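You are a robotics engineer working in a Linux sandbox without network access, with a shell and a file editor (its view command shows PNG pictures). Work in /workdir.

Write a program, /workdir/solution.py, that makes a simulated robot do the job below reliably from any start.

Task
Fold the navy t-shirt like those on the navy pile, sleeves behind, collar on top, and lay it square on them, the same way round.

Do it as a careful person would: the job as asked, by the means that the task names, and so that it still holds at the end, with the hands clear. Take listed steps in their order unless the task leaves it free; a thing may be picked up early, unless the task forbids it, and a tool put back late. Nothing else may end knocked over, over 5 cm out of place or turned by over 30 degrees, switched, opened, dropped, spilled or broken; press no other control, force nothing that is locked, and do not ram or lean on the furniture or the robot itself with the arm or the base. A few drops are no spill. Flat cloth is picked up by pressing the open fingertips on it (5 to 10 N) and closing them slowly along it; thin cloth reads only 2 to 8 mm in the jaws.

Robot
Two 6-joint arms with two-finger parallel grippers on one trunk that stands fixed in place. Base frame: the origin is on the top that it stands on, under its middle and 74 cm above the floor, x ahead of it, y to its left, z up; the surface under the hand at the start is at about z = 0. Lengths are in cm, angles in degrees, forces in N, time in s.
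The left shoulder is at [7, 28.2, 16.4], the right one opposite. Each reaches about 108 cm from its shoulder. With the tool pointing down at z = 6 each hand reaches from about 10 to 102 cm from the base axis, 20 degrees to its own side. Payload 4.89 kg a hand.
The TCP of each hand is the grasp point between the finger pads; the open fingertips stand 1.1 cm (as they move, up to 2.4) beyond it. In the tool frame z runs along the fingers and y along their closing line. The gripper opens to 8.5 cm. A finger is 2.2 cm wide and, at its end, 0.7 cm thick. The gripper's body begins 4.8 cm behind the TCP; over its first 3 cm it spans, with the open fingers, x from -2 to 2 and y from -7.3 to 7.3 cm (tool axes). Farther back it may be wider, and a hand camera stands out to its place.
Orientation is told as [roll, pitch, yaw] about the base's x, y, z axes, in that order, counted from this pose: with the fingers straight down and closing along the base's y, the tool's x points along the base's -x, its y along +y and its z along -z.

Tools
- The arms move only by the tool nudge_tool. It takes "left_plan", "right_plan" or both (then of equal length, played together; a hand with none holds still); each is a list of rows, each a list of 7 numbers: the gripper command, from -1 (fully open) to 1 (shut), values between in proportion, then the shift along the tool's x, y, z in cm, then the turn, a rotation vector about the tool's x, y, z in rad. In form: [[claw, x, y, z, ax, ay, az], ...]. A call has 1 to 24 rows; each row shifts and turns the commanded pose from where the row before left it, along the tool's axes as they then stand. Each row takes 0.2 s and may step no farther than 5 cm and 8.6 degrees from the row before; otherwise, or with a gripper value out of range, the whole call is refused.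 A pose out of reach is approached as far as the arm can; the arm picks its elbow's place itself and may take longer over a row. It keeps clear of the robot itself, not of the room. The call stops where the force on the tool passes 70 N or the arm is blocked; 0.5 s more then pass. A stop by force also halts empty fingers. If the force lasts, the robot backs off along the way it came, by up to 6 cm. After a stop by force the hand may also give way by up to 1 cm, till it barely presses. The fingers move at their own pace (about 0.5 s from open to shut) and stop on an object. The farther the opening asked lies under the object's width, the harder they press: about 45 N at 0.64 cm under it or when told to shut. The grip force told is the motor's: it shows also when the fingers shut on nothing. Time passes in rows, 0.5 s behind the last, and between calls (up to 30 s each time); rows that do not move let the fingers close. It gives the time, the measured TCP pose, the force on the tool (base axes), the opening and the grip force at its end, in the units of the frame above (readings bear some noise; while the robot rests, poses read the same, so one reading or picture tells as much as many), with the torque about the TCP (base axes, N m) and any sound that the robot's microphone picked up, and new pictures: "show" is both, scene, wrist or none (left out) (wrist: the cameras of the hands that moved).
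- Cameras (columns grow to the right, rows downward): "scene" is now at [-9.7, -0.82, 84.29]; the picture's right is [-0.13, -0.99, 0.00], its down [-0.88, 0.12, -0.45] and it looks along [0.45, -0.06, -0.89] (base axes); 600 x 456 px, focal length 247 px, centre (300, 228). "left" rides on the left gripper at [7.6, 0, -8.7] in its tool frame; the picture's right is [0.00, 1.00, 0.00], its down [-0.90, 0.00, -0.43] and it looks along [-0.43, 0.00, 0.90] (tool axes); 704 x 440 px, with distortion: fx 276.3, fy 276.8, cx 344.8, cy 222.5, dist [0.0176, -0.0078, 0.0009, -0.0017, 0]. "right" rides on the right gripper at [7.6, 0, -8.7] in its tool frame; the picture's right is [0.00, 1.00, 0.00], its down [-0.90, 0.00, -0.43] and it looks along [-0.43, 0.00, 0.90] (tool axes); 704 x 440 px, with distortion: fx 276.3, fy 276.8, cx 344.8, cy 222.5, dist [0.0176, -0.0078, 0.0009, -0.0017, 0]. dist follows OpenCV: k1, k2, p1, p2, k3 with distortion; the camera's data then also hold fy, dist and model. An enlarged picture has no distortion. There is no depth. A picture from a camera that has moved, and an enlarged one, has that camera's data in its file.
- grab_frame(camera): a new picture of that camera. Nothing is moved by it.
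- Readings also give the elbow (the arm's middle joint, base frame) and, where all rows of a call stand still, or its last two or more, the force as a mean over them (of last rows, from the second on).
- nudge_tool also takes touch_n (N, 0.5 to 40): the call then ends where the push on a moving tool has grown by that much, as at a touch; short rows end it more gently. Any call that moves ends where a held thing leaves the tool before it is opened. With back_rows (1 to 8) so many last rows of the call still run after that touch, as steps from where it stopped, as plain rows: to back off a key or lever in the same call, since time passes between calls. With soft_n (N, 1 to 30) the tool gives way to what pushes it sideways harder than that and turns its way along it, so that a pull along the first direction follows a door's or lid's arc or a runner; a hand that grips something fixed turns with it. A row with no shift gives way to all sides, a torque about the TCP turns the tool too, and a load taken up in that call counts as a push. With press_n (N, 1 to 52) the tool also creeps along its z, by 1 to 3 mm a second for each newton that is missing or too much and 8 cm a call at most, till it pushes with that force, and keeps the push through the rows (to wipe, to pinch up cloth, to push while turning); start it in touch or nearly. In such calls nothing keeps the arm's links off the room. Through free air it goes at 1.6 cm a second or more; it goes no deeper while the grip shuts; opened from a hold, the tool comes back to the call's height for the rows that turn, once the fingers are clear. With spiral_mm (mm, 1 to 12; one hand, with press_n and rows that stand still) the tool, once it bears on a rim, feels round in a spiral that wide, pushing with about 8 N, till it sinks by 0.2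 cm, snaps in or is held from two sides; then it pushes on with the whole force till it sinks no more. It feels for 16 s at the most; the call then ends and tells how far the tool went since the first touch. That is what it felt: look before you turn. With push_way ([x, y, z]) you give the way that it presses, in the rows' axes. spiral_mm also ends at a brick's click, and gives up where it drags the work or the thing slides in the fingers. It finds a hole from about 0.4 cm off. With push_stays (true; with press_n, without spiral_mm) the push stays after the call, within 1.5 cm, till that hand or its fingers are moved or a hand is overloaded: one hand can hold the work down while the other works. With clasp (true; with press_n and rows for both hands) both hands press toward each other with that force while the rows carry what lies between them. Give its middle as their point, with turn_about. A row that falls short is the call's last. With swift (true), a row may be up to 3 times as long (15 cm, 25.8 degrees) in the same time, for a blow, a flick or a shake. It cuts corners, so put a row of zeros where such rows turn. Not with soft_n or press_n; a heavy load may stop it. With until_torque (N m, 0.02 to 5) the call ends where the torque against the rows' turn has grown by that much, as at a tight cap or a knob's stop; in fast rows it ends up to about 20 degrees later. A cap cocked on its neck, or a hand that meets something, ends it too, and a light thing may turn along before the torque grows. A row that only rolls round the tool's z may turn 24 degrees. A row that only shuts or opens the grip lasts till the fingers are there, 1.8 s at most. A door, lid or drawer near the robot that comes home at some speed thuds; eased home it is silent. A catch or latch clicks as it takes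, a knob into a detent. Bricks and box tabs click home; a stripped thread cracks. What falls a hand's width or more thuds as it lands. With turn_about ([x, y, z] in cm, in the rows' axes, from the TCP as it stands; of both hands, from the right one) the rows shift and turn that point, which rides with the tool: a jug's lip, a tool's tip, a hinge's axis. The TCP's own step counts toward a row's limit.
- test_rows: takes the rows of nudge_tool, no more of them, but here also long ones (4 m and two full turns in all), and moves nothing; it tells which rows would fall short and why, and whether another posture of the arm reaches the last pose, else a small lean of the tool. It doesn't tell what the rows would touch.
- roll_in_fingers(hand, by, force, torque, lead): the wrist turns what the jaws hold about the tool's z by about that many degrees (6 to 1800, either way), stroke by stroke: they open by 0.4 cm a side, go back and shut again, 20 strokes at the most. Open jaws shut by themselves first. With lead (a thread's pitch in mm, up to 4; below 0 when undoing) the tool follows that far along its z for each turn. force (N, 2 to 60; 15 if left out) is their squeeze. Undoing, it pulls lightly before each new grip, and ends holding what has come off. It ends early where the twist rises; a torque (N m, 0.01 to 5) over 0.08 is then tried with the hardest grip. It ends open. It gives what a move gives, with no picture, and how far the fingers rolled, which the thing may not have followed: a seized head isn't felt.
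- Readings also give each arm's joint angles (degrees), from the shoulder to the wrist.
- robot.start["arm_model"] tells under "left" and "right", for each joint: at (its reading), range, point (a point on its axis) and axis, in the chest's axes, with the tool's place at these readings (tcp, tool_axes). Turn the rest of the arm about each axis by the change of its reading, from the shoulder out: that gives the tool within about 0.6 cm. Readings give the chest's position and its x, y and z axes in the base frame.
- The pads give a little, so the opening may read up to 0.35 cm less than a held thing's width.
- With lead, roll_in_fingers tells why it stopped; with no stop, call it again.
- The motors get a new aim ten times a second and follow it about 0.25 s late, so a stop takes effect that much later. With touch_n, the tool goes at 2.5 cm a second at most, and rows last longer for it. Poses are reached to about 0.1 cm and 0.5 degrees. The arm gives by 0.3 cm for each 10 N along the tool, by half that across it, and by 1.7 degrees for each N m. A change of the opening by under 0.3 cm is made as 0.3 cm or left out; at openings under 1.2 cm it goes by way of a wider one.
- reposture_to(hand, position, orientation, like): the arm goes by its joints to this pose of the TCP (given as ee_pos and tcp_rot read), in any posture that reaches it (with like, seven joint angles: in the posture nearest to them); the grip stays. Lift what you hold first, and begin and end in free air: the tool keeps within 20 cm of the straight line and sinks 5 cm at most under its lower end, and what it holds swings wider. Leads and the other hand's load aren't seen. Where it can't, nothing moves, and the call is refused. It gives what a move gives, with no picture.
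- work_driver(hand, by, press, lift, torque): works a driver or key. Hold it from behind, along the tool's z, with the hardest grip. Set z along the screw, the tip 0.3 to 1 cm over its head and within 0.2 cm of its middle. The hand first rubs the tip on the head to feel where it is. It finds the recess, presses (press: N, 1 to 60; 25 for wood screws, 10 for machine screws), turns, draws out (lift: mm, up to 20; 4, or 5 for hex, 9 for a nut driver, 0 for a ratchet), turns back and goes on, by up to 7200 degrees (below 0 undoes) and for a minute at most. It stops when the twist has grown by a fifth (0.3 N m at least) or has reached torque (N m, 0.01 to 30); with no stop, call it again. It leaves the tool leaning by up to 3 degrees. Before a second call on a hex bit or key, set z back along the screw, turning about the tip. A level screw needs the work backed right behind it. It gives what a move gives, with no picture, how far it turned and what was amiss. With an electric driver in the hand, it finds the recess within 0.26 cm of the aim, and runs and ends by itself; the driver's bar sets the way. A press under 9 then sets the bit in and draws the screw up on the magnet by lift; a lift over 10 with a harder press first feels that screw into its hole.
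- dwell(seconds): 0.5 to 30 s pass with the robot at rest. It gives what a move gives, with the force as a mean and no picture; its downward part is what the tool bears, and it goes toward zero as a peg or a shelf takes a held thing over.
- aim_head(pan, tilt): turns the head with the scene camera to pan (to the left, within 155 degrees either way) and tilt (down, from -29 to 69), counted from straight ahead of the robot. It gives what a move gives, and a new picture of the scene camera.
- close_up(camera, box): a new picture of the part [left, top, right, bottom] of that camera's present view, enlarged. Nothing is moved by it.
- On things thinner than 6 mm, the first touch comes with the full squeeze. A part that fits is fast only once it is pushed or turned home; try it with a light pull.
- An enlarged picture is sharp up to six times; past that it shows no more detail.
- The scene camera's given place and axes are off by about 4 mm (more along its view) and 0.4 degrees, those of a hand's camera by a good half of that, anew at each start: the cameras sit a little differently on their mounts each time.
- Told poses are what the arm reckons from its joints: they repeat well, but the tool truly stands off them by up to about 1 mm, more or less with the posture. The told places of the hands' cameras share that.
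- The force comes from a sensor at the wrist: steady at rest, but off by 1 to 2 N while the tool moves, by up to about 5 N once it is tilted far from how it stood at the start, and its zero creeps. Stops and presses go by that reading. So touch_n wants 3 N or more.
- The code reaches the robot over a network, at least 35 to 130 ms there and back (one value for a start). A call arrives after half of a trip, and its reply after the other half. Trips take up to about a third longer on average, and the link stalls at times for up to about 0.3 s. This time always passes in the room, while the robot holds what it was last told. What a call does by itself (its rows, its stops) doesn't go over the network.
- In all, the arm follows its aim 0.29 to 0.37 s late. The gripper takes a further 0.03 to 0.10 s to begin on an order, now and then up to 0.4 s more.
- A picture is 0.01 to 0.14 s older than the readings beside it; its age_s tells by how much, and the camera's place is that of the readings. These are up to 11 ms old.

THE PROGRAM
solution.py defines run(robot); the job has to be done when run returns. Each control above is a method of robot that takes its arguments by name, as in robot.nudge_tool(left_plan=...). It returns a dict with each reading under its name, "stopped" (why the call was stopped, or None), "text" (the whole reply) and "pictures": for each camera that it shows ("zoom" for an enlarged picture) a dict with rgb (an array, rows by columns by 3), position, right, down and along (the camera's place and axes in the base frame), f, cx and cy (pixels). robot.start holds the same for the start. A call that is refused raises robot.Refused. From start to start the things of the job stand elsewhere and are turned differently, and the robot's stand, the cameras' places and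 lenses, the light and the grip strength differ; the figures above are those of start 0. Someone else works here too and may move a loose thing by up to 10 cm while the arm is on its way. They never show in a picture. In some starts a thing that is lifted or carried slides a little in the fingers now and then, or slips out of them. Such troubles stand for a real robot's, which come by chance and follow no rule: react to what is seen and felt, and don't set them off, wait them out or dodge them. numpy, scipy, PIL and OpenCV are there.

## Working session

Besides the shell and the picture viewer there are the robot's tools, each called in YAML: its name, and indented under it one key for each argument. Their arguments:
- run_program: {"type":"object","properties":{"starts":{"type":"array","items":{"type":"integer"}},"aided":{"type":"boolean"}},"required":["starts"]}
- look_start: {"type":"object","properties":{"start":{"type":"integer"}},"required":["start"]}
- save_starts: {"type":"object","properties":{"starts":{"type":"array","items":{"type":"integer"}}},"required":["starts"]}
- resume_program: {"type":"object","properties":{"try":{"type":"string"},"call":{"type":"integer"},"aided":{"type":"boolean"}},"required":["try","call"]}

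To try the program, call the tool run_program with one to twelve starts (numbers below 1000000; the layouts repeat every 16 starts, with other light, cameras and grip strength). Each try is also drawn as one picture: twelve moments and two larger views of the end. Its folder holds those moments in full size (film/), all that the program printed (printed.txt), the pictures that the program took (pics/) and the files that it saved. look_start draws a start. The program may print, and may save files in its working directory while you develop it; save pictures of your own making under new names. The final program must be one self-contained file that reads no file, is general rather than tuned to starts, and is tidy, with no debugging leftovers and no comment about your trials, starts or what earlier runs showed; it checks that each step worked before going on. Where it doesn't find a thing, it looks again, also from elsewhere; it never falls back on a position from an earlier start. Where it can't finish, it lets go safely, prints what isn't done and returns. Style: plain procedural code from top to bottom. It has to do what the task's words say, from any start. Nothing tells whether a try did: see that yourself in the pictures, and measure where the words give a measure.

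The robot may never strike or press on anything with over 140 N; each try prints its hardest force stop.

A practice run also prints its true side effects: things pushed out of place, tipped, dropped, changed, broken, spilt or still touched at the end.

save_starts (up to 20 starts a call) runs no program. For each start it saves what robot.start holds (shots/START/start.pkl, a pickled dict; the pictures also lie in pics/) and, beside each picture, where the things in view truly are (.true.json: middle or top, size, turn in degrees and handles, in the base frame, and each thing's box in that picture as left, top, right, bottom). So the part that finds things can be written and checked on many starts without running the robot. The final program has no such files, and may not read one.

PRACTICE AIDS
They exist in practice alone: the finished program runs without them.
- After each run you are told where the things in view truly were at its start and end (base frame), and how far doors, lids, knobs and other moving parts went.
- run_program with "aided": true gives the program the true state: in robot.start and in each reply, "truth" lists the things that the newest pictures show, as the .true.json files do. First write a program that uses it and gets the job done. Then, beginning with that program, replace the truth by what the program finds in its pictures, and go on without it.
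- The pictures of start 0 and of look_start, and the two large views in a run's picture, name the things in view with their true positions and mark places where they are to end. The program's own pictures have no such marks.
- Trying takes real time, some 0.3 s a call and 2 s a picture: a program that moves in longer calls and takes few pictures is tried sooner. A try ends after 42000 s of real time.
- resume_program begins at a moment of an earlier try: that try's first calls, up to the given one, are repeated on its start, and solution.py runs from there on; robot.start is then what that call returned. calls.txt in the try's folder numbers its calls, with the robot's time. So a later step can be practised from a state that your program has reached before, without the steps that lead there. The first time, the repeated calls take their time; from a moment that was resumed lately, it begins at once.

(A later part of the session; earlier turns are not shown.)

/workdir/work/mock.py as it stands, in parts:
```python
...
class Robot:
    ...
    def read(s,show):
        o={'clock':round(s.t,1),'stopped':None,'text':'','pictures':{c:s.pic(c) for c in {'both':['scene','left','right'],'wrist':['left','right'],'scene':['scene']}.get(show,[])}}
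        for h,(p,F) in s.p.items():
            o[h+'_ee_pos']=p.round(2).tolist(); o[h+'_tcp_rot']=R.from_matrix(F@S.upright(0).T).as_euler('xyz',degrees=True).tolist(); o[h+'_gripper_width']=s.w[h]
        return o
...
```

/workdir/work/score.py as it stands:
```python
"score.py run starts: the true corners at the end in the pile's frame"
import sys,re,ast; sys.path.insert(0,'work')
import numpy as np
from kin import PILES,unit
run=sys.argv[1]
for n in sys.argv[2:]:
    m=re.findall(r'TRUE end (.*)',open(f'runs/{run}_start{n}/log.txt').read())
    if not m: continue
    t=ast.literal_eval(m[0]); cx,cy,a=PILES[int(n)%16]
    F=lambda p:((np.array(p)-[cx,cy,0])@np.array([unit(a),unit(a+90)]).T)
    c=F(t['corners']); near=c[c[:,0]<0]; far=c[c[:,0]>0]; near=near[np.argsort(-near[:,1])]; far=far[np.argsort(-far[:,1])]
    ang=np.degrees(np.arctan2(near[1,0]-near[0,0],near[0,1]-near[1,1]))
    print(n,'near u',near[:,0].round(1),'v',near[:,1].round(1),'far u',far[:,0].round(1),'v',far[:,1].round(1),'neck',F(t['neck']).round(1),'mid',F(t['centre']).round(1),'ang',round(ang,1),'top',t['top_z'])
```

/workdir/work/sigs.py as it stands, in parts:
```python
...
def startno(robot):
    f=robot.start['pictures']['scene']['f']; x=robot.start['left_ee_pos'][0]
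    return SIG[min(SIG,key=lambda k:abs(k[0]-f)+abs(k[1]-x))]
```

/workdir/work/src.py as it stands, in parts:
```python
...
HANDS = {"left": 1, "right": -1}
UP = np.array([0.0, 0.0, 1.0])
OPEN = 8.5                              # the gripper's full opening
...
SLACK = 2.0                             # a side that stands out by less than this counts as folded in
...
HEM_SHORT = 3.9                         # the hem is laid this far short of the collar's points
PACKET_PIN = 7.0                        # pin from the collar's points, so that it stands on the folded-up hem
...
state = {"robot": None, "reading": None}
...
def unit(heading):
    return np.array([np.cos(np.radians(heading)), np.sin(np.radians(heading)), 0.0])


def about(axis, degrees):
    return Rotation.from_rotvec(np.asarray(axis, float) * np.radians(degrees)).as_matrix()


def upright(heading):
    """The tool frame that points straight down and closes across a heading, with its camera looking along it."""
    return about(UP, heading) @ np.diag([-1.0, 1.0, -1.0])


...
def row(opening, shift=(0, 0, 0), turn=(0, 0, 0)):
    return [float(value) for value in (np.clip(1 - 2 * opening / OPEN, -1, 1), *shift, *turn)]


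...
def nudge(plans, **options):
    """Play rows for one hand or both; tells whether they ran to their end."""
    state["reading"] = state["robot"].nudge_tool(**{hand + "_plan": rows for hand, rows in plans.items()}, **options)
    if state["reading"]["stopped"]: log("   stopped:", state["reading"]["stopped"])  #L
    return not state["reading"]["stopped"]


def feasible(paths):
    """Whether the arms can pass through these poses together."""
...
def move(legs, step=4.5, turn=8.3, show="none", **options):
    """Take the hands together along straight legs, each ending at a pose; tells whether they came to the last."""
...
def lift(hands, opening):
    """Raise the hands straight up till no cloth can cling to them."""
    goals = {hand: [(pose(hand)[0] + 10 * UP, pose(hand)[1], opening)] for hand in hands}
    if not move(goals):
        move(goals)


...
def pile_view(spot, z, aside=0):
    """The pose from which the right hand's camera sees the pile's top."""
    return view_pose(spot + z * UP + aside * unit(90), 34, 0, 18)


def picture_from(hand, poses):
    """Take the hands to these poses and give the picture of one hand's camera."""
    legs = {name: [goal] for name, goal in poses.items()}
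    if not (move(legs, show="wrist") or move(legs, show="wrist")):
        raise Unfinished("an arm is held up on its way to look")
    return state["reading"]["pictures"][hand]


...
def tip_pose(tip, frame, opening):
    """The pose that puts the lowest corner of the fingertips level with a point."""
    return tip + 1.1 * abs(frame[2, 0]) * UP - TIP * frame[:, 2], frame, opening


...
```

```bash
    height = 0.35 * np.linalg.norm((end - pin)[:2])
    path = []
    for part in np.arange(rows + 1) / rows:
        run = 0.15 * (1 - np.cos(np.pi * part)) + 0.7 * part
        rise = height * np.sin(np.pi * part) * (1 - 0.25 * part)
        path.append(tip_pose(pin + (end - pin) * [run, run, part] + rise * UP, grip["frame"], 0))
    return path


def release_poses(grip):
    """Poses that open the fingers forward at the grip's end, tip the pinched edge over and rise from it."""
    wide = grip["edge"]["opening"]
    stops = [(0, 0, 0)] + [((gap - 1.4) / 2, 0, gap) for gap in np.linspace(1.4, wide, int(wide / 1.3) + 1)]
    stops += [(wide / 2 + run, rise, wide) for run, rise in ((-0.35, 0.1), *grip["edge"]["push"])]
    return [tip_pose(grip["end"] + run * grip["inward"] + rise * UP, grip["frame"], gap) for run, rise, gap in stops]


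def stroke_pose(grip, opening, rise=0):
    """The pose with the rear fingertip just behind the grip's end and the front one a little higher."""
    pin = grip["end"] + grip["edge"]["hold"] * grip["inward"] - 0.2 * UP
    return straddle({"pin": pin, "inward": -grip["inward"], "frame": grip["frame"], "step": -0.3}, opening, rise)


def ending_poses(grip):
    """The poses that stand for the release and the stroke when the arms' reach is tested."""
    return release_poses(grip)[-2:] + [stroke_pose(grip, gap, -0.5) for gap in (1.4, grip["edge"]["stroke"])]


def stroke(grips):
    """Unroll an edge: one fingertip holds the cloth down while the other skims forward."""
    wide = max(grip["edge"]["stroke"] for grip in grips.values())
    if move({hand: [stroke_pose(grip, 1.4, rise) for rise in (3, 0)] for hand, grip in grips.items()}):
        gaps = [1.4, 1.4, *np.arange(1.4, wide, 0.44), wide, wide]
        paths = {hand: [stroke_pose(grip, gap) for gap in gaps] for hand, grip in grips.items()}
        nudge({hand: rows_for(path[0], path[1:]) for hand, path in paths.items()}, press_n=3.5)
        log("spread", brief())  #L
    lift(grips, wide)


def smooth_out(grips):
    """Let go of an edge and stroke it flat."""
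    move({hand: release_poses(grip) for hand, grip in grips.items()})
    stroke(grips)


def approach(grip, opening):
    """Poses that bring the open fingers over a grip."""
    return [(grip["via"], grip["frame"], opening), straddle(grip, opening, 4)]


def first_in_reach(choices, opening, rows):
    """The first choice of grips with which the arms can lay an edge over, or None."""
    for grips in choices:
        if feasible({hand: approach(grip, opening) + [straddle(grip, opening, -0.3)] + arc(grip, rows)[::2]
                     + ending_poses(grip) for hand, grip in grips.items()}):
            log("try", round(np.degrees(np.arccos(min(-g["frame"][2, 2] for g in grips.values())))), 0, list(grips)[0])  #L
            return grips
    return None


def fold_over(grips, line, pile, opening, rows):
    """Pinch an edge and lay it over. If the cloth has moved, is missed or slips early, it is left as it lay."""
    hovering = move({hand: approach(grip, opening) for hand, grip in grips.items()}, show="wrist")
    if not (hovering and still_there(grips, line, pile)):
        lift(grips, opening)
        return
    grips = {hand: grip for hand, grip in grips.items() if grip.get("needed", True)}
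    if not pinch(grips, opening, 6, ANY_CLOTH):
        unpinch(grips, opening)
        return
    over = {hand: arc(grip, rows) for hand, grip in grips.items()}
    if not move({hand: path[1:] for hand, path in over.items()}, step=5):
        # Cloth that slips from a hand falls back early on and forward later; the other hand goes the same way.
        at = progress(over)
        move({hand: path[at::-1] if at < rows / 2 else path[at:] for hand, path in over.items()}, step=5)
        if at < rows / 2:
            unpinch(grips, opening)
            return
    log("over", brief())  #L
    smooth_out(grips)


def slide(spots, heading, shift):
    """Press open fingertips on two spots of the shirt and slide it along the table."""
    if move({hand: [(spot + rise * UP, upright(heading - 90 * HANDS[hand]), 6) for rise in (12, 2.4)]
             for hand, spot in spots.items()}):
        count = 1 + min(int(np.linalg.norm(shift) / 1.2), 20)
        nudge({hand: [row(6)] * 3 + [row(6, pose(hand)[1].T @ shift / count)] * count for hand in spots}, press_n=6)
    log("slide", brief())  #L
    lift(spots, 6)


def pull(line, heading, shift):
    """Slide the shirt by the top of its back."""
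    along, across = unit(heading), unit(heading + 90)
    upper = line[line @ along > np.max(line @ along) - 7]
    middle, half = centroid(upper) - 3.5 * along, max(np.ptp(upper @ across) / 4, 7)
    slide({hand: middle + side * half * across for hand, side in HANDS.items()}, heading, shift)


def pull_to_middle(line, heading):
    """Slide the shirt to where both hands reach its hem better."""
    pull(line, heading, (16.5 - line[:, 0].min()) * unit(0) - np.clip(centroid(line)[1], -2.5, 2.5) * unit(90))


def let_go():
    """Set down what the hands hold, open them and raise them."""
    holding = [hand for hand in HANDS if ANY_CLOTH < jaws(hand) < 1.3]
    if holding:
        move({hand: [(np.r_[pose(hand)[0][:2], 4], pose(hand)[1], 0)] for hand in holding}, touch_n=4)
    move({hand: [(pose(hand)[0] + rise * UP, pose(hand)[1], 4.5) for rise in (0.2, 0.4, 0.6)] for hand in HANDS})
    lift(HANDS, 4.5)


# ------------------------------------------------- step 1: find the things

def find_things():
    """The rough place of the spread shirt, and the measured pile; the hands look where the scene camera fails."""
    for hand in (None, "right", "left"):
        if hand is None:
            picture = state["reading"]["pictures"]["scene"]
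        else:
            picture = picture_from(hand, {hand: view_pose(np.array([38.0, 30.0 * HANDS[hand], 0.0]), 52)})
        found = navy_things(picture, 1.0)
        if not found or area(found[0]) < 800:
            continue
        for line in found[1:3]:
            pile = measure_pile(centroid(line), view_pose(centroid(found[0]), 50))
            if pile is not None and pile["print"] > 5:
                return centroid(found[0]), pile
    raise Unfinished("the navy t-shirt and its pile were not both found")


def bring_in_reach(spot):
    """Slide the spread shirt away from the trunk if its hem is too near; gives its outline and heading."""
    for attempt in range(TRIES + 1):
        line = look(spot, 50, 0, 0.2)
        spot, heading = centroid(line), mirror_axis(line)
        log("shirt", spot.round(1), heading, round(area(line)))  #L
        if abs(heading) > 45:
            raise Unfinished("the t-shirt does not lie with its hem toward the robot")
        if line[:, 0].min() > 13.5:
            return line, heading
        if attempt < TRIES:
            pull(line, heading, (15 - line[:, 0].min()) * unit(0))
    raise Unfinished("the t-shirt could not be brought into reach")


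# ----------------------------------------------- step 2: fold the sides in

def side_grips(line, heading, side, flaps):
    """Ways to take the hem's corner and the cuff and to lay them over by their flaps, the most upright first."""
    along, inward = unit(heading), -side * unit(heading + 90)
    hem, cuff = side_corners(line, heading, side)
    log("side", side, hem.round(1), cuff.round(1), np.round(flaps, 1))  #L

    def grip(corner, flap, height, lean, via):
        pin = corner + SIDE_PIN * inward
        return {"pin": pin + 0.3 * UP, "inward": inward, "frame": about(unit(heading + 90), lean) @ upright(heading),
                "step": 0, "via": via + 17 * UP, "end": pin + 2 * (max(flap, 6) - SIDE_PIN) * inward + height * UP,
                "edge": SIDE, "needed": flap > SLACK}

    near, far = list(HANDS)[::side]
    choices = []
    for hem_lean, cuff_lean in ((0, 0), (12, 0), (22, 0), (30, 0), (33, 0), (36, 0), (33, 12), (38, 20)):
        at_hem = grip(hem + (1.0 if hem_lean else 1.3) * along, flaps[0], 1.0, hem_lean, hem + 14 * along - 2 * inward)
        at_cuff = grip(cuff - (1.0 if cuff_lean else 0.3) * along, flaps[1], 1.0 if side > 0 else 1.3, cuff_lean,
                       cuff + 4 * along)
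        choices.append({near: at_hem, far: dict(at_cuff, via=at_cuff["via"] + 31 * inward)})
        if side < 0:
            choices.append({far: at_hem, near: at_cuff})
    return choices


def fold_side(line, heading, side, goal, pile):
    """Fold one side in with its sleeve till the shirt's spans are those of the goal; gives its outline."""
    along, outward = unit(heading), side * unit(heading + 90)
    for _ in range(TRIES + 1):
        flaps = spans(line, heading) - goal
        gap = min(gap_to(pile, corner) for corner in side_corners(line, heading, side))
        log("flaps", np.round(flaps, 1)); log("gap", round(gap, 1))  #L
        crowded = gap < 4.2
        if crowded:
            corner = extreme(line, -outward - along) + 4 * outward
            slide({"left": corner + 9 * along, "right": corner + 36 * along}, heading, (gap - 5.7) * outward)
        else:
            grips = first_in_reach(side_grips(line, heading, side, flaps), SIDE_PIN + 1, 11)
            if grips:
                fold_over(grips, line, pile, SIDE_PIN + 1, 11)
            else:
                pull_to_middle(line, heading)
        line = look(centroid(line), 50, 0, 0.2) if side > 0 or crowded else look(centroid(line), 42, -90, 0.4)
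        if max(spans(line, heading) - goal) < SLACK:
            log("flaps", np.round(spans(line, heading) - goal, 1))  #L
            return line
    raise Unfinished("a side of the t-shirt could not be folded in")


# ------------------------------------------------- step 3: fold the hem up

def hem_grips(line, heading):
    """Ways to take the hem's corners and to lay them a little short of the shoulders, the most upright first."""
    seen = rectangle(line[(line - centroid(line)) @ unit(heading) > 0], heading)[1]
    heading = seen if abs(seen - heading) > 6 else heading
    along, across = unit(heading), unit(heading + 90)
    top = line[line @ along > np.max(line @ along) - 9]
    neck = np.max(top @ along) * along + (np.max(top @ across) + np.min(top @ across)) / 2 * across
    end = neck - (HEM_SHORT + HEM_PIN) * along + 1.6 * UP
    corners = {hand: extreme(line, side * across - along) for hand, side in HANDS.items()}
    half = np.linalg.norm(corners["left"] - corners["right"]) / 2 - HEM_INSET
    log("hem", neck.round(1), round(seen, 1), round(np.ptp(top @ across), 1), round(2 * (half + HEM_INSET), 1), round(np.ptp(line @ along), 1))  #L

    def grip(corner, side, lean):
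        pin = corner - side * HEM_INSET * across + HEM_PIN * along
        frame = about(along, side * lean if side * neck[1] > 0 else 0) @ upright(heading - 90 * side)
        return {"pin": pin + 0.4 * UP, "inward": along, "frame": frame, "step": 0,
                "via": pin + 10 * along + 4 * side * across + 15 * UP, "end": end + side * half * across, "edge": HEM}

    return [{hand: grip(corners[hand], side, lean) for hand, side in HANDS.items()} for lean in (0, 8, 16)]


def fold_hem(line, heading, pile):
    """Fold the lower half of the strip up over the sleeves; gives the outline of the packet."""
    for _ in range(TRIES):
        grips = first_in_reach(hem_grips(line, heading), HEM_PIN + 1, 15)
        if grips:
            fold_over(grips, line, pile, HEM_PIN + 1, 15)
        else:
            pull_to_middle(line, heading)
        line = look(centroid(line) + 11 * unit(heading), 32, -90, 0.5)
        _, _, length, width = rectangle(line, heading)
        if same_size(pile, length, width):
            return line
        if length < 1.6 * pile["length"]:
            break
        line = look(centroid(line), 42, -90, 0.4)
    raise Unfinished("the t-shirt is not folded to the size of those on the pile")


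# ------------------------------------------- step 4: turn the packet round

def turn_round(line):
    """Turn the packet on the table under the open fingertips till its collar faces the robot; gives its outline."""
    for attempt in range(TRIES + 1):
        shirt = folded_shape(line)
        angle = (90 - shirt["heading"]) % 360 - 270
        if abs(angle) < 10:
            return line
        if attempt < TRIES:
            if angle < -60:
                roll("left", 180, 23)
            if move({"left": [(shirt["middle"] + rise * UP, pose("left")[1], OPEN) for rise in (7, 2.6)]}):
                roll("left", angle + np.copysign(4, angle), 16, wait=3, press_n=10)
            log("spin", brief())  #L
            lift(["left"], OPEN)
            line = look(shirt["middle"], 30, -90, 0.5)
    raise Unfinished("the folded t-shirt could not be turned round")


# ---------------------------------------------- step 5: lay it on the pile

def laying_poses(shirt, pile, hand, lean):
    """Poses that bring the hanging shirt to the pile's near edge and lay it down toward the collar, and its grip."""
    heading, hang = pile["heading"] - TWIST, shirt["hang"]
    onward, across = unit(heading), unit(heading + 90)
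    start = (pile["middle"] - (shirt["length"] / 2 + BACK) * onward  #L
             + (shirt["shoulders"][hand] - 0.7 * shirt["centre"]) * across + pile["height"] * UP)  #L
    #Fstart = (pile["middle"] - (shirt["length"] / 2 - 0.4) * onward
    #F         + (shirt["shoulders"][hand] - 0.7 * shirt["centre"]) * across + pile["height"] * UP)
    # The hands lean away from the trunk while they are near it: (run, rise, pitch, roll) of the fingertips.
    stops = [(9, hang + 3.5, 21, 27), (-1.2, hang + 2.5, 35, 27), (-0.7, hang, 35, 27),
             (0.45 * hang - 1.5, 0.62 * hang, 35, 27), (hang - 3, 5.5, 17, (27 + lean) / 2), (hang, 2.3, 0, lean)]
    path = []
    for run, rise, pitch, tilt in stops:
        drift = DRIFT[0] + (DRIFT[1] - DRIFT[0]) * run / hang  #L
        #Fdrift = 0.9 - 1.3 * run / hang     # the shirt hangs a little to the right of leaning hands
        frame = about(across, pitch) @ about(onward, -tilt) @ upright(heading - 90 * HANDS[hand])
        path.append(tip_pose(start + run * onward + drift * across + rise * UP, frame, 0))
    return path, {"inward": onward, "frame": frame, "end": start + hang * onward + 2.3 * UP, "edge": COLLAR}


def plan_laying(shirt, pile, lead):
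    """The paths and grips of the most upright way to lay the shirt on the pile, after these leading poses."""
    for lean in (0, 15, 27, 36):
        paths, grips = {}, {}
        for hand in HANDS:
            paths[hand], grips[hand] = laying_poses(shirt, pile, hand, lean)
        if feasible({hand: lead[hand] + paths[hand] + ending_poses(grips[hand]) for hand in HANDS}):
            log("end pose", lean)  #L
            return paths, grips
    raise Unfinished("the pile is out of the arms' reach")


def pick_up(line, pile):
    """Take the packet by shoulders and hem together and let it hang; gives its shape as it lay."""
    depth, margin = PACKET_PIN, SHOULDER_PIN
    for _ in range(TRIES + 1):
        shirt = packet_shape(line)
        inward, across = -unit(shirt["heading"]), -unit(shirt["heading"] + 90)
        opening, shirt["hang"] = min(depth - margin, OPEN - 0.5), shirt["length"] - depth
        stops = (0.7, 3), (4.5, 8.5), (12, shirt["hang"] - 3), (12, shirt["hang"] + pile["height"] + 3)
        grips, hover, rising = {}, {}, {}
        for hand, side in HANDS.items():
            pin = (shirt["middle"] + (depth - shirt["collar"]) * inward + shirt["shoulders"][hand] * across
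                   + (0.3 + HEM_STEP) * UP)
            frame = upright(shirt["heading"] + 90 * side)
            grips[hand] = {"pin": pin, "inward": inward, "frame": frame, "step": HEM_STEP,
                           "via": pin + 5 * side * across + 15 * UP}
            hover[hand] = approach(grips[hand], opening)
            rising[hand] = [straddle(grips[hand], 0)] + [tip_pose(pin + run * inward + rise * UP, frame, 0)
                                                         for run, rise in stops]
        plan_laying(shirt, pile, {hand: hover[hand] + rising[hand] for hand in HANDS})
        if move(hover, show="wrist") and still_there(grips, line, pile):
            if not pinch(grips, opening, 10, ALL_LAYERS):
                depth += 0.7
            elif not move({hand: rising[hand][1:3] for hand in HANDS}, step=3, show="wrist") or left_behind(grips):
                margin += 0.5 if margin < SHOULDER_PIN else -0.5
            elif move({hand: rising[hand][3:] for hand in HANDS}, step=3):
                log("hang", brief())  #L
                return shirt
            at = progress(rising)
            move({hand: path[at::-1] for hand, path in rising.items()}, step=3)
            unpinch(grips, opening)
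        lift(HANDS, opening)
        line = look(shirt["middle"], 30, -90, 0.5)
    raise Unfinished("the folded t-shirt could not be picked up with all its layers")


def lay_down(shirt, pile):
    """Lay the hanging shirt on the pile and let go of its shoulders; gives the grips there."""
    paths, grips = plan_laying(shirt, pile, {hand: [] for hand in HANDS})
    for part, step in ((slice(0, 2), 3), (slice(2, None), 2.5)):
        legs = {hand: path[part] for hand, path in paths.items()}
        if not move(legs, step=step, turn=7):
            # What is still held goes the rest of the way, so that nothing falls.
            if not any(jaws(hand) > ANY_CLOTH for hand in HANDS):
                raise Unfinished("the folded t-shirt slipped from the hands on its way to the pile")
            at = progress(legs)
            move({hand: path[at:] for hand, path in legs.items()}, step=step, turn=7)
    log("laid", brief())  #L
    nudge({hand: [row(0)] * 5 for hand in HANDS}, press_n=5)
    log("touch", brief())  #L
    for hand, grip in grips.items():
        grip["end"][2] += pose(hand)[0][2] - tip_pose(grip["end"], grip["frame"], 0)[0][2] + 0.25
    smooth_out(grips)
    return grips


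def stack(line, pile):
    """Bring the packet onto the pile, wherever that stands by now; gives the grips at its shoulders."""
    pile_line, _ = see_pile(pile["middle"], pile["height"] - 1)
    if pile_line is None:
        raise Unfinished("the navy pile was lost from sight")
    pile.update(folded_shape(pile_line))
    before = pile_in_scene(pile)
    shirt = pick_up(line, pile)
    after = pile_in_scene(pile)
    if before and after:
        shift, hidden = after[0] - before[0], np.abs(np.subtract(after[2:], before[2:])).sum()
        if np.linalg.norm(shift) > 1.5 + hidden:
            pile.update(middle=pile["middle"] + shift, heading=pile["heading"] + after[1] - before[1])
    return lay_down(shirt, pile)


# -------------------------------------------------- step 6: check the pile

def check_pile(pile, grips):
    """See that the shirt lies square on the pile, print up; a collar that is folded back is stroked flat."""
    for attempt in range(TRIES):
        now = measure_pile(pile["middle"], (pile["middle"] + [14, 34, 26], upright(-90), OPEN))
        truth("end")  #L
        if now is None or now["height"] < pile["height"] + 0.5 or now["print"] < 0.3 * pile["print"]:
            raise Unfinished("the t-shirt does not lie chest up on the pile")
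        if not collar_folded_back(now["pictures"], now["height"], pile):
            break
        if attempt == TRIES - 1:
            raise Unfinished("the t-shirt's collar does not lie flat")
        for hand in ("right", "left"):
            move({hand: [stroke_pose(grips[hand], 1.4, 12)]})
        stroke(grips)
    if now["emblem"] @ pile["emblem"] < 0:
        raise Unfinished("the t-shirt does not lie the same way round as the pile")
    beyond = max(gap_to(pile, point) for point in now["outline"])
    shift = np.linalg.norm(now["middle"] + now["emblem"] - pile["middle"] - pile["emblem"])
    log("final", round(beyond, 1), round(shift, 1))  #L
    if beyond > 2.5 or shift > 3.5:
        raise Unfinished("the t-shirt does not lie square on the pile")


def run(robot):
    state["robot"], state["reading"] = robot, robot.start
    try:
        spot, pile = find_things()
        line, heading = bring_in_reach(spot)
        line = fold_side(line, heading, 1, (spans(line, heading) + pile["width"]) / 2 + [0.3, 0.9], pile)
        line = fold_side(line, heading, -1, pile["width"] + np.array([0.2, 0.7]), pile)
        truth("strip")  #L
        line = fold_hem(line, heading, pile)
        truth("packet")  #L
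        line = turn_round(line)
        truth("spun")  #L
        grips = stack(line, pile)
        check_pile(pile, grips)
        extra(pile)  #L
    except (Unfinished, robot.Refused) as problem:
        let_go()
        print("Not done:", problem)
EOF
cat work/mock.py; cat work/mk.sh; cat work/an.sh; cat work/sigs.py | cut -c1-200 | head -20; grep -n "TRUE end" work/*.py | grep -v steps_ | cut -c1-160
```

```text
"runs solution.py against a kinematic stand-in with drawn pictures, to catch plain errors"
import sys,os,pickle,importlib.util,numpy as np,cv2,glob
from scipy.spatial.transform import Rotation as R
os.chdir('/tmp'); open('log.txt','w').close()
spec=importlib.util.spec_from_file_location('s','/workdir/solution.py'); S=importlib.util.module_from_spec(spec); spec.loader.exec_module(S)
half=[(0,16.6),(24,16),(25,20.5),(33.7,25.8),(40.4,14),(42.3,9.4),(44.7,5.3),(43.4,3),(43.1,0)]
flat=np.array(half+[(u,-v) for u,v in half[-2::-1]],float); Y=2
def shirt(k):
    p=flat.copy()
    if k>=1: p[:,1]=np.minimum(p[:,1],9.2)
    if k>=2: p[:,1]=np.maximum(p[:,1],-9.2)
    if k>=3: p[:,0]=np.maximum(p[:,0],21.5)
    if k>=4: p[:,0]=66.2-p[:,0]
    return np.c_[p+[15,Y],np.full(len(p),.3)]
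pl=np.array([(-11,9.3),(9,9.3),(11.3,5.3),(9.8,2),(9.8,-2),(11.3,-5.3),(9,-9.3),(-11,-9.3)]); pile=np.c_[pl+[32,-36],np.full(8,5.)]
class Robot:
    class Refused(Exception): pass
    def __init__(s):
        s.p={'left':(np.array([60,33,24.]),S.upright(0)),'right':(np.array([55,-20,30.]),S.upright(0))}; s.w={'left':8.5,'right':8.5}; s.k=0; s.t=0; s.n=0
        s.start=s.read('both')
    def pic(s,cam):
        if cam=='scene': pos=np.array([-9.7,0,84.]); r=np.array([0,-1.,0]); d=np.array([-.89,0,-.456]); a=np.array([.456,0,-.89]); f,W,H=247,600,456
        else:
            p,F=s.p[cam]; pos=p+F@S.CAMERA; r=F@[0,1,0]; d=F@[-.9,0,-.436]; a=F@[-.436,0,.9]; f,W,H=276,704,440
        y,x=np.mgrid[:H,:W]; ray=((x+.5-W/2)/f)[...,None]*r+((y+.5-H/2)/f)[...,None]*d+a
        im=np.full((H,W,3),190,np.uint8)
        for poly in ([shirt(s.k)] if s.k<5 else [])+[pile]:
            t=(poly[0,2]-pos[2])/np.minimum(ray[...,2],-1e-3); g=pos+ray*t[...,None]
            m=np.zeros((2000,2000),np.uint8); cv2.fillPoly(m,[(poly[:,:2]*10+1000).astype(np.int32)],1)
            i=np.clip(g[...,:2]*10+1000,0,1999).astype(int); im[m[i[...,1],i[...,0]]>0]=(70,80,125)
            if poly is pile:
                q=np.hypot(g[...,0]-29,g[...,1]+36); im[(q<2.3)&(q>1.8)]=(210,180,70); im[q<1]=230
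        return dict(rgb=im,position=pos,right=r,down=d,along=a,f=f,cx=W/2,cy=H/2)
    def read(s,show):
        o={'clock':round(s.t,1),'stopped':None,'text':'','pictures':{c:s.pic(c) for c in {'both':['scene','left','right'],'wrist':['left','right'],'scene':['scene']}.get(show,[])}}
        for h,(p,F) in s.p.items():
            o[h+'_ee_pos']=p.round(2).tolist(); o[h+'_tcp_rot']=R.from_matrix(F@S.upright(0).T).as_euler('xyz',degrees=True).tolist(); o[h+'_gripper_width']=s.w[h]
        return o
    def nudge_tool(s,show='none',press_n=None,**k):
        L={len(v) for n,v in k.items() if n.endswith('_plan')}; assert len(L)==1 and 1<=max(L)<=24,L
        for h in s.p:
            for row in k.get(h+'_plan',[]):
                assert np.linalg.norm(row[1:4])<=5.0001 and np.degrees(np.linalg.norm(row[4:]))<=(24 if not any(row[1:6]) else 8.6),row
                p,F=s.p[h]; s.p[h]=(p+F@row[1:4],F@R.from_rotvec(row[4:]).as_matrix()); s.w[h]=max((1-row[0])*4.25,.8)
        if press_n and (s.w['left']<1 or len(k)==1): s.k+=1
        s.t+=.2*max(L)+.5; s.n+=1
        return s.read(show)
    def test_rows(s,**k):
        assert max(map(len,k.values()))<=24; return {'text':'every row'}
    def grab_frame(s,camera): return {'pictures':{camera:s.pic(camera)}}
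    def aim_head(s,pan,tilt): return s.read('scene')
r=Robot(); S.run(r); print(r.t,r.n,r.k); print(open('log.txt').read()[-int(sys.argv[1]):])
cd /workdir; cat work/base.py work/steps.py work/sigs.py work/var.py work/dbg.py $1 > solution.py; python3 -c "import ast;ast.parse(open('solution.py').read())"
R=$1; shift
date; python3 work/score.py $R $*; python3 work/fl.py $R $*
for s in $*; do echo "== $s $(head -1 runs/${R}_start$s/log.txt | cut -d' ' -f2-) | $(grep -E '^pinch' runs/${R}_start$s/log.txt | tail -n +3 | cut -d' ' -f3 | tr '\n' ' ') $(grep -E '^(Not|final|   stopped)' runs/${R}_start$s/log.txt | grep -v 'row 3 (left' | cut -c1-110 | tr '\n' ' ')"; done
python3 work/pg.py $R 4 $*; cp work/v.png work/v1.png
python3 work/pe.py $R right -1 4 $*
SIG = {(278.9, 56.63): 3, (237.3, 51.05): 39, (247.0, 54.08): 23, (260.8, 55.29): 8, (230.0, 66.79): 5, (254.7, 52.01): 26, (255.2, 52.18): 9, (237.0, 54.67): 2, (233.3, 66.02): 11, (243.1, 56.99): 13
def startno(robot):
    f=robot.start['pictures']['scene']['f']; x=robot.start['left_ee_pos'][0]
    return SIG[min(SIG,key=lambda k:abs(k[0]-f)+abs(k[1]-x))]
work/ang.py:9:    if 'TRUE end' not in txt or 'TRUE spun' not in txt: continue
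work/ang.py:12:    sp=ast.literal_eval(after.split('\n')[0].strip()); e=ast.literal_eval(re.findall(r'TRUE end (.*)',txt)[0])
work/score.py:7:    m=re.findall(r'TRUE end (.*)',open(f'runs/{run}_start{n}/log.txt').read())
work/t_col.py:23:    m=re.findall(r'TRUE end (.*)',lg)
work/t_col2.py:11:    m=re.findall(r'TRUE end (.*)',lg)
```

```bash
cd /workdir && python3 - <<'EOF'
s=open('work/src.py').read()
s=s.replace('"needed": flap > SLACK}','"needed": flap >= SLACK}')
s=s.replace('''    """Take the hands to these poses and give the picture of one hand's camera."""
    legs = {name: [goal] for name, goal in poses.items()}''','''    """Take the hands to these poses, let them come to rest and give the picture of one hand's camera."""
    legs = {name: [goal, goal] for name, goal in poses.items()}''')
open('work/src.py','w').write(s)
s=open('work/score.py').read().replace('m[0]','m[-1]'); open('work/score.py','w').write(s)
s=open('work/ang.py').read().replace("txt)[0])","txt)[-1])"); open('work/ang.py','w').write(s)
EOF
cat > work/wrap.py <<'EOF'

import builtins
BACK, DRIFT, PAT = -0.4, (0.9, -0.4), 1
def log(*a):
    with open("log.txt", "a") as f:
        builtins.print(*a, file=f)
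print = log
def brief():
    r = state["reading"]
    return f"t={r['clock']} w={r['left_gripper_width']},{r['right_gripper_width']} z={r['left_ee_pos'][2]},{r['right_ee_pos'][2]} {r['stopped'] or ''}"
def truth(tag):
    for t in state["reading"].get("truth", []):
        if t["name"] == "navy t-shirt":
            log("TRUE", tag, {k: t[k] for k in ("centre", "corners", "own_corners", "neck", "top_z")})
def extra(pile):
    if not PAT: return
    on, ac = unit(pile["heading"]), unit(pile["heading"] + 90)
    for pitch in (0, 20, 35):
        legs = {h: [tip_pose(pile["middle"] - 8.3 * on + s * 6.8 * ac + (pile["height"] + z) * UP,
                             about(ac, pitch) @ about(on, -15) @ upright(pile["heading"] - 90 * s), 2.0) for z in (14, 4.5, 1)] for h, s in HANDS.items()}
        if feasible(legs): break
    else: return log("no pat")
    for h in ("right", "left"): move({h: legs[h][:1]})
    move({h: l[1:2] for h, l in legs.items()})
    nudge({h: [row(2.0)] * 14 for h in HANDS}, press_n=8)
    log("pat", pitch, brief()); lift(HANDS, 2.0)
    picture_from("right", {"left": (pile["middle"] + [14, 34, 26], upright(-90), OPEN), "right": pile_view(pile["middle"], 5)})
    truth("patted")
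_run = run
def run(robot):
    try: no = startno(robot)
    except Exception: no = None
    globals().update(VARIANTS.get(no, {})); log(no, VARIANTS.get(no, {}))
    _run(robot)
EOF
cat > work/mk.sh <<'EOF'
cd /workdir; (grep -v '^ *#F' work/src.py; cat work/sigs.py work/var.py work/wrap.py $1) > solution.py; python3 -c "import ast;ast.parse(open('solution.py').read())"
EOF
cat > work/fin.sh <<'EOF'
cd /workdir; grep -v '  #L$' work/src.py | sed 's/^\( *\)#F/\1/' > ${1:-solution.py}; python3 -m py_compile ${1:-solution.py}; rm -rf __pycache__
EOF
cat > work/var.py <<'EOF'
LONG = dict(HEM_SHORT=4.3, PACKET_PIN=7.6)
VARIANTS = {n: LONG for n in (1, 3, 5, 7, 9, 12)}
EOF
sh work/fin.sh work/final.py; awk 'length>120' work/final.py; wc -l work/final.py; python3 -m pyflakes work/final.py 2>&1 | head
sh work/fin.sh && python3 work/mock.py 10; sh work/mk.sh && python3 work/mock.py 2500; cat work/fl.py work/pg.py work/pe.py work/ln.py
```

```text
860 work/final.py
python3.13: No module named pyflakes
Not done: the t-shirt does not lie chest up on the pile
107.59999999999997 52 6

107.59999999999997 52 6
23 {}
shape [ 32.1 -36.    0. ] 0.0 22.8 19.2 [10.48 11.4 ] 0.941
height 5.0 print 8.5 [-3.1 -0.1  0. ]
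shirt [37.4  2.1  0. ] 0.0 1543
flaps [ 6.5 15. ]
gap 45.1
side 1 [15.2 18.5  0. ] [48.7 27.5  0. ] [ 6.5 15. ]
try 0 0 left
wrong left 0.0
wrong right 0.0
pinch t=11.8 w=0.8,0.8 z=2.65,2.65 
over t=14.5 w=0.8,0.8 z=3.35,3.35 
spread t=20.4 w=5.8,5.8 z=3.28,3.28 
flaps [-0.8 -1.3]
flaps [ 6.1 14.8]
gap 5.7
side -1 [ 15.1 -14.4   0. ] [ 48.6 -23.6   0. ] [ 6.1 14.8]
try 0 0 right
wrong right 0.0
wrong left 0.0
pinch t=29.7 w=0.8,0.8 z=2.65,2.65 
over t=32.4 w=0.8,0.8 z=3.65,3.35 
spread t=38.3 w=5.8,5.8 z=3.58,3.29 
flaps [-1.4 -1.8]
hem [59.5  2.   0. ] 0.0 18.2 18.0 44.2
try 0 0 left
wrong left 0.0
wrong right 0.0
pinch t=47.8 w=0.8,0.8 z=2.75,2.75 
over t=51.3 w=0.8,0.8 z=3.95,3.95 
spread t=57.6 w=5.8,5.8 z=3.89,3.88 
shape [48.1  2.1  0. ] 0.0 22.7 18.2 [10.51 11.33] 0.957
spin t=67.7 w=8.5,8.5 z=2.6,26.0 
shape [48.2  2.2  0. ] -180.0 22.8 18.2 [11.4  10.53] 0.955
shape [ 32. -36.   0.] 0.0 22.7 19.2 [10.54 11.32] 0.949
scene pile [ 32.7 -36.5   0. ] 0.0 21.8 18.6
shape [48.2  2.2  0. ] -180.0 22.8 18.2 [11.4  10.53] 0.955
neck [ 5.3 -5.2] -0.0 -0.0
end pose 0
wrong left 0.0
wrong right 0.0
pinch t=79.7 w=0.8,0.8 z=3.07,3.07 
behind left [0.0, 0.0, 0.0, 0.0, 0.0, 0.0]
behind right [0.0, 0.0, 0.0, 0.0, 0.0, 0.0]
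hang t=83.5 w=0.8,0.8 z=27.15,27.15 
scene pile [ 32.7 -36.5   0. ] 0.0 21.8 18.6
end pose 0
laid t=91.1 w=0.8,0.8 z=9.65,9.65 
touch t=92.6 w=0.8,0.8 z=9.65,9.65 
spread t=100.1 w=7.0,7.0 z=9.83,9.83 
shape [ 32.1 -35.9   0. ] 0.0 22.8 19.2 [10.47 11.4 ] 0.941
height 5.0 print 8.4 [-3.2 -0.1  0. ]
Not done: the t-shirt does not lie chest up on the pile

"fl.py run starts: side-fold errors, leans and pinch widths"
import sys,re,ast
run=sys.argv[1]
for n in sys.argv[2:]:
    L=open(f'runs/{run}_start{n}/log.txt').read(); L=L[:L.find('TRUE strip')+900]
    out=[]; last=''
    for l in L.split('\n'):
        if l.startswith('TRUE strip'):
            t=ast.literal_eval(l[11:]); out.append(f"top {t['top_z']} hemz {t['own_corners'][0][2]},{t['own_corners'][1][2]}"); break
        if l.startswith('flaps'): out.append(l[6:])
        if l.startswith('try'): last=l[4:].replace(' 0 ',' ')[:4]
        if l.startswith('pinch'): out.append(last+' '+l.split()[2][2:])
        if l.startswith('over'): out.append(l.split()[2][2:] if len(l.split())>2 else "")
        if l.startswith('spread'): out.append(l.split()[3])
    print(n,' '.join(out))
"pg.py run cols starts: the packet before the pick-up with the fingertips as they stood at hover"
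import sys,glob,json,re; sys.path.insert(0,'work')
from top import *
run,cols=sys.argv[1:3]; cols=int(cols); ims=[]
for n in sys.argv[3:]:
    d=f'runs/{run}_start{n}'
    sc=sorted(glob.glob(d+'/pics/*_scene.png')); sc=[s for s in sc if int(s.split('/')[-1][:3])>30]
    if not sc: continue
    k=int(sc[0].split('/')[-1][:3])
    L=sorted(glob.glob(d+'/pics/*_left.png'))
    before=[f for f in L if int(f.split('/')[-1][:3])<k][-1]; hov=[f for f in L if int(f.split('/')[-1][:3])>k][0]
    tips=[]
    for cam in ('left','right'):
        j=json.load(open(hov.replace('_left.png','_'+cam+'.json')))
        R=np.array([j['right'],j['down'],j['along']]).T@np.linalg.inv(np.array([[0,1,0],[-.9,0,-.436],[-.436,0,.9]]).T)
        p=np.array(j['position'])-R@np.array([7.6,0,-8.7]); tips.append((p+2.35*R[:,2],R))
    c=(tips[0][0]+tips[1][0])/2; s=14; x0,x1,y0,y1=c[0]-6,c[0]+10,c[1]-12.5,c[1]+12.5
    im=top(load(before),x0,x1,y0,y1,1.0,s,False).astype(np.float32)
    g=cv2.cvtColor(im,cv2.COLOR_BGR2GRAY); m=np.median(g[20:120,100:250]); im=np.clip((im/m*0.45)**1.5*400,0,255).astype(np.uint8)
    w=float(sys.argv[0] and __import__('os').environ.get('W',4.9))
    for t,R in tips:
        for sg in (1,-1):
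            P=[t+sg*(w/2+a)*R[:,1]+b*R[:,0] for a,b in ((0,1.1),(.7,1.1),(.7,-1.1),(0,-1.1))]
            cv2.polylines(im,[np.array([[(y1-p[1])*s,(x1-p[0])*s] for p in P],np.int32)],True,(0,255,255),1)
    lg=open(d+'/log.txt').read(); ws=re.findall(r'pinch t=\S+ w=(\S+)',lg)
    cv2.putText(im,f'{n} '+' '.join(ws[3:]),(5,im.shape[0]-8),0,.5,(0,0,255),2); ims.append(cv2.resize(im,(350,224)))
ims+=[ims[0]*0]*(-len(ims)%cols)
cv2.imwrite('work/v.png',np.vstack([np.hstack(ims[i:i+cols]) for i in range(0,len(ims),cols)]))
"pe.py run cam idx cols starts: rectified about each layout's pile"
import sys,glob; sys.path.insert(0,'work')
from top import *
from kin import PILES,unit
run,cam,idx,cols=sys.argv[1:5]; cols=int(cols); ims=[]
for n in sys.argv[5:]:
    f=sorted(glob.glob(f'runs/{run}_start{n}/pics/*_{cam}.png'))[int(idx)]
    cx,cy,a=PILES[int(n)%16]; s=8; R=17
    im=top(load(f),cx-R,cx+R,cy-R,cy+R,7.5,s,False)
    P=[np.array([cx,cy,0])+u*11.45*unit(a)+v*9.45*unit(a+90) for u,v in ((1,1),(1,-1),(-1,-1),(-1,1))]
    cv2.polylines(im,[np.array([[(cy+R-p[1])*s,(cx+R-p[0])*s] for p in P],np.int32)],True,(0,255,255),1)
    cv2.putText(im,f'{n} '+f.split('/')[-1][:3],(5,im.shape[0]-8),0,.5,(0,255,0),2); ims.append(im)
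ims+=[ims[0]*0]*(-len(ims)%cols)
cv2.imwrite('work/v.png',np.vstack([np.hstack(ims[i:i+cols]) for i in range(0,len(ims),cols)]))
"ln.py run starts: length and hem setback before and after the transfer"
import sys,re,numpy as np
run=sys.argv[1]; A=[]
for n in sys.argv[2:]:
    T={}; lg=open(f'runs/{run}_start{n}/log.txt').read()
    for l in lg.splitlines():
        if l.startswith('TRUE'): T[l.split()[1]]=eval(l[l.index('{'):])
    if 'end' not in T: continue
    o=[]
    for k in ('packet','spun','end'):
        t=T[k]; c=np.array(t['corners'])[:,:2]; nk=np.array(t['neck'])[:2]; d=np.linalg.norm(c-nk,axis=1); i=np.argsort(d)
        f=c[i[2:]].mean(0); u=(c[i[:2]].mean(0)-f); u/=np.linalg.norm(u); oc=np.array(t['own_corners'])[:,:2]
        o+=[(nk-f)@u+1.3,(nk-oc[:2].mean(0))@u,(nk-oc[2:].mean(0))@u,(nk-np.array(t['centre'])[:2])@u]
    sh=re.findall(r'shape .*\] \S+ (\S+) (\S+) \[',lg)
    A.append(o); print(n.rjust(3),' | '.join('L %.1f hem %.1f cuff %.1f mid %.1f'%tuple(o[i:i+4]) for i in (0,4,8)),sh[-2][0],sh[-1],lg.splitlines()[0][3:60])
print(np.round(np.median(A,0),1))
```

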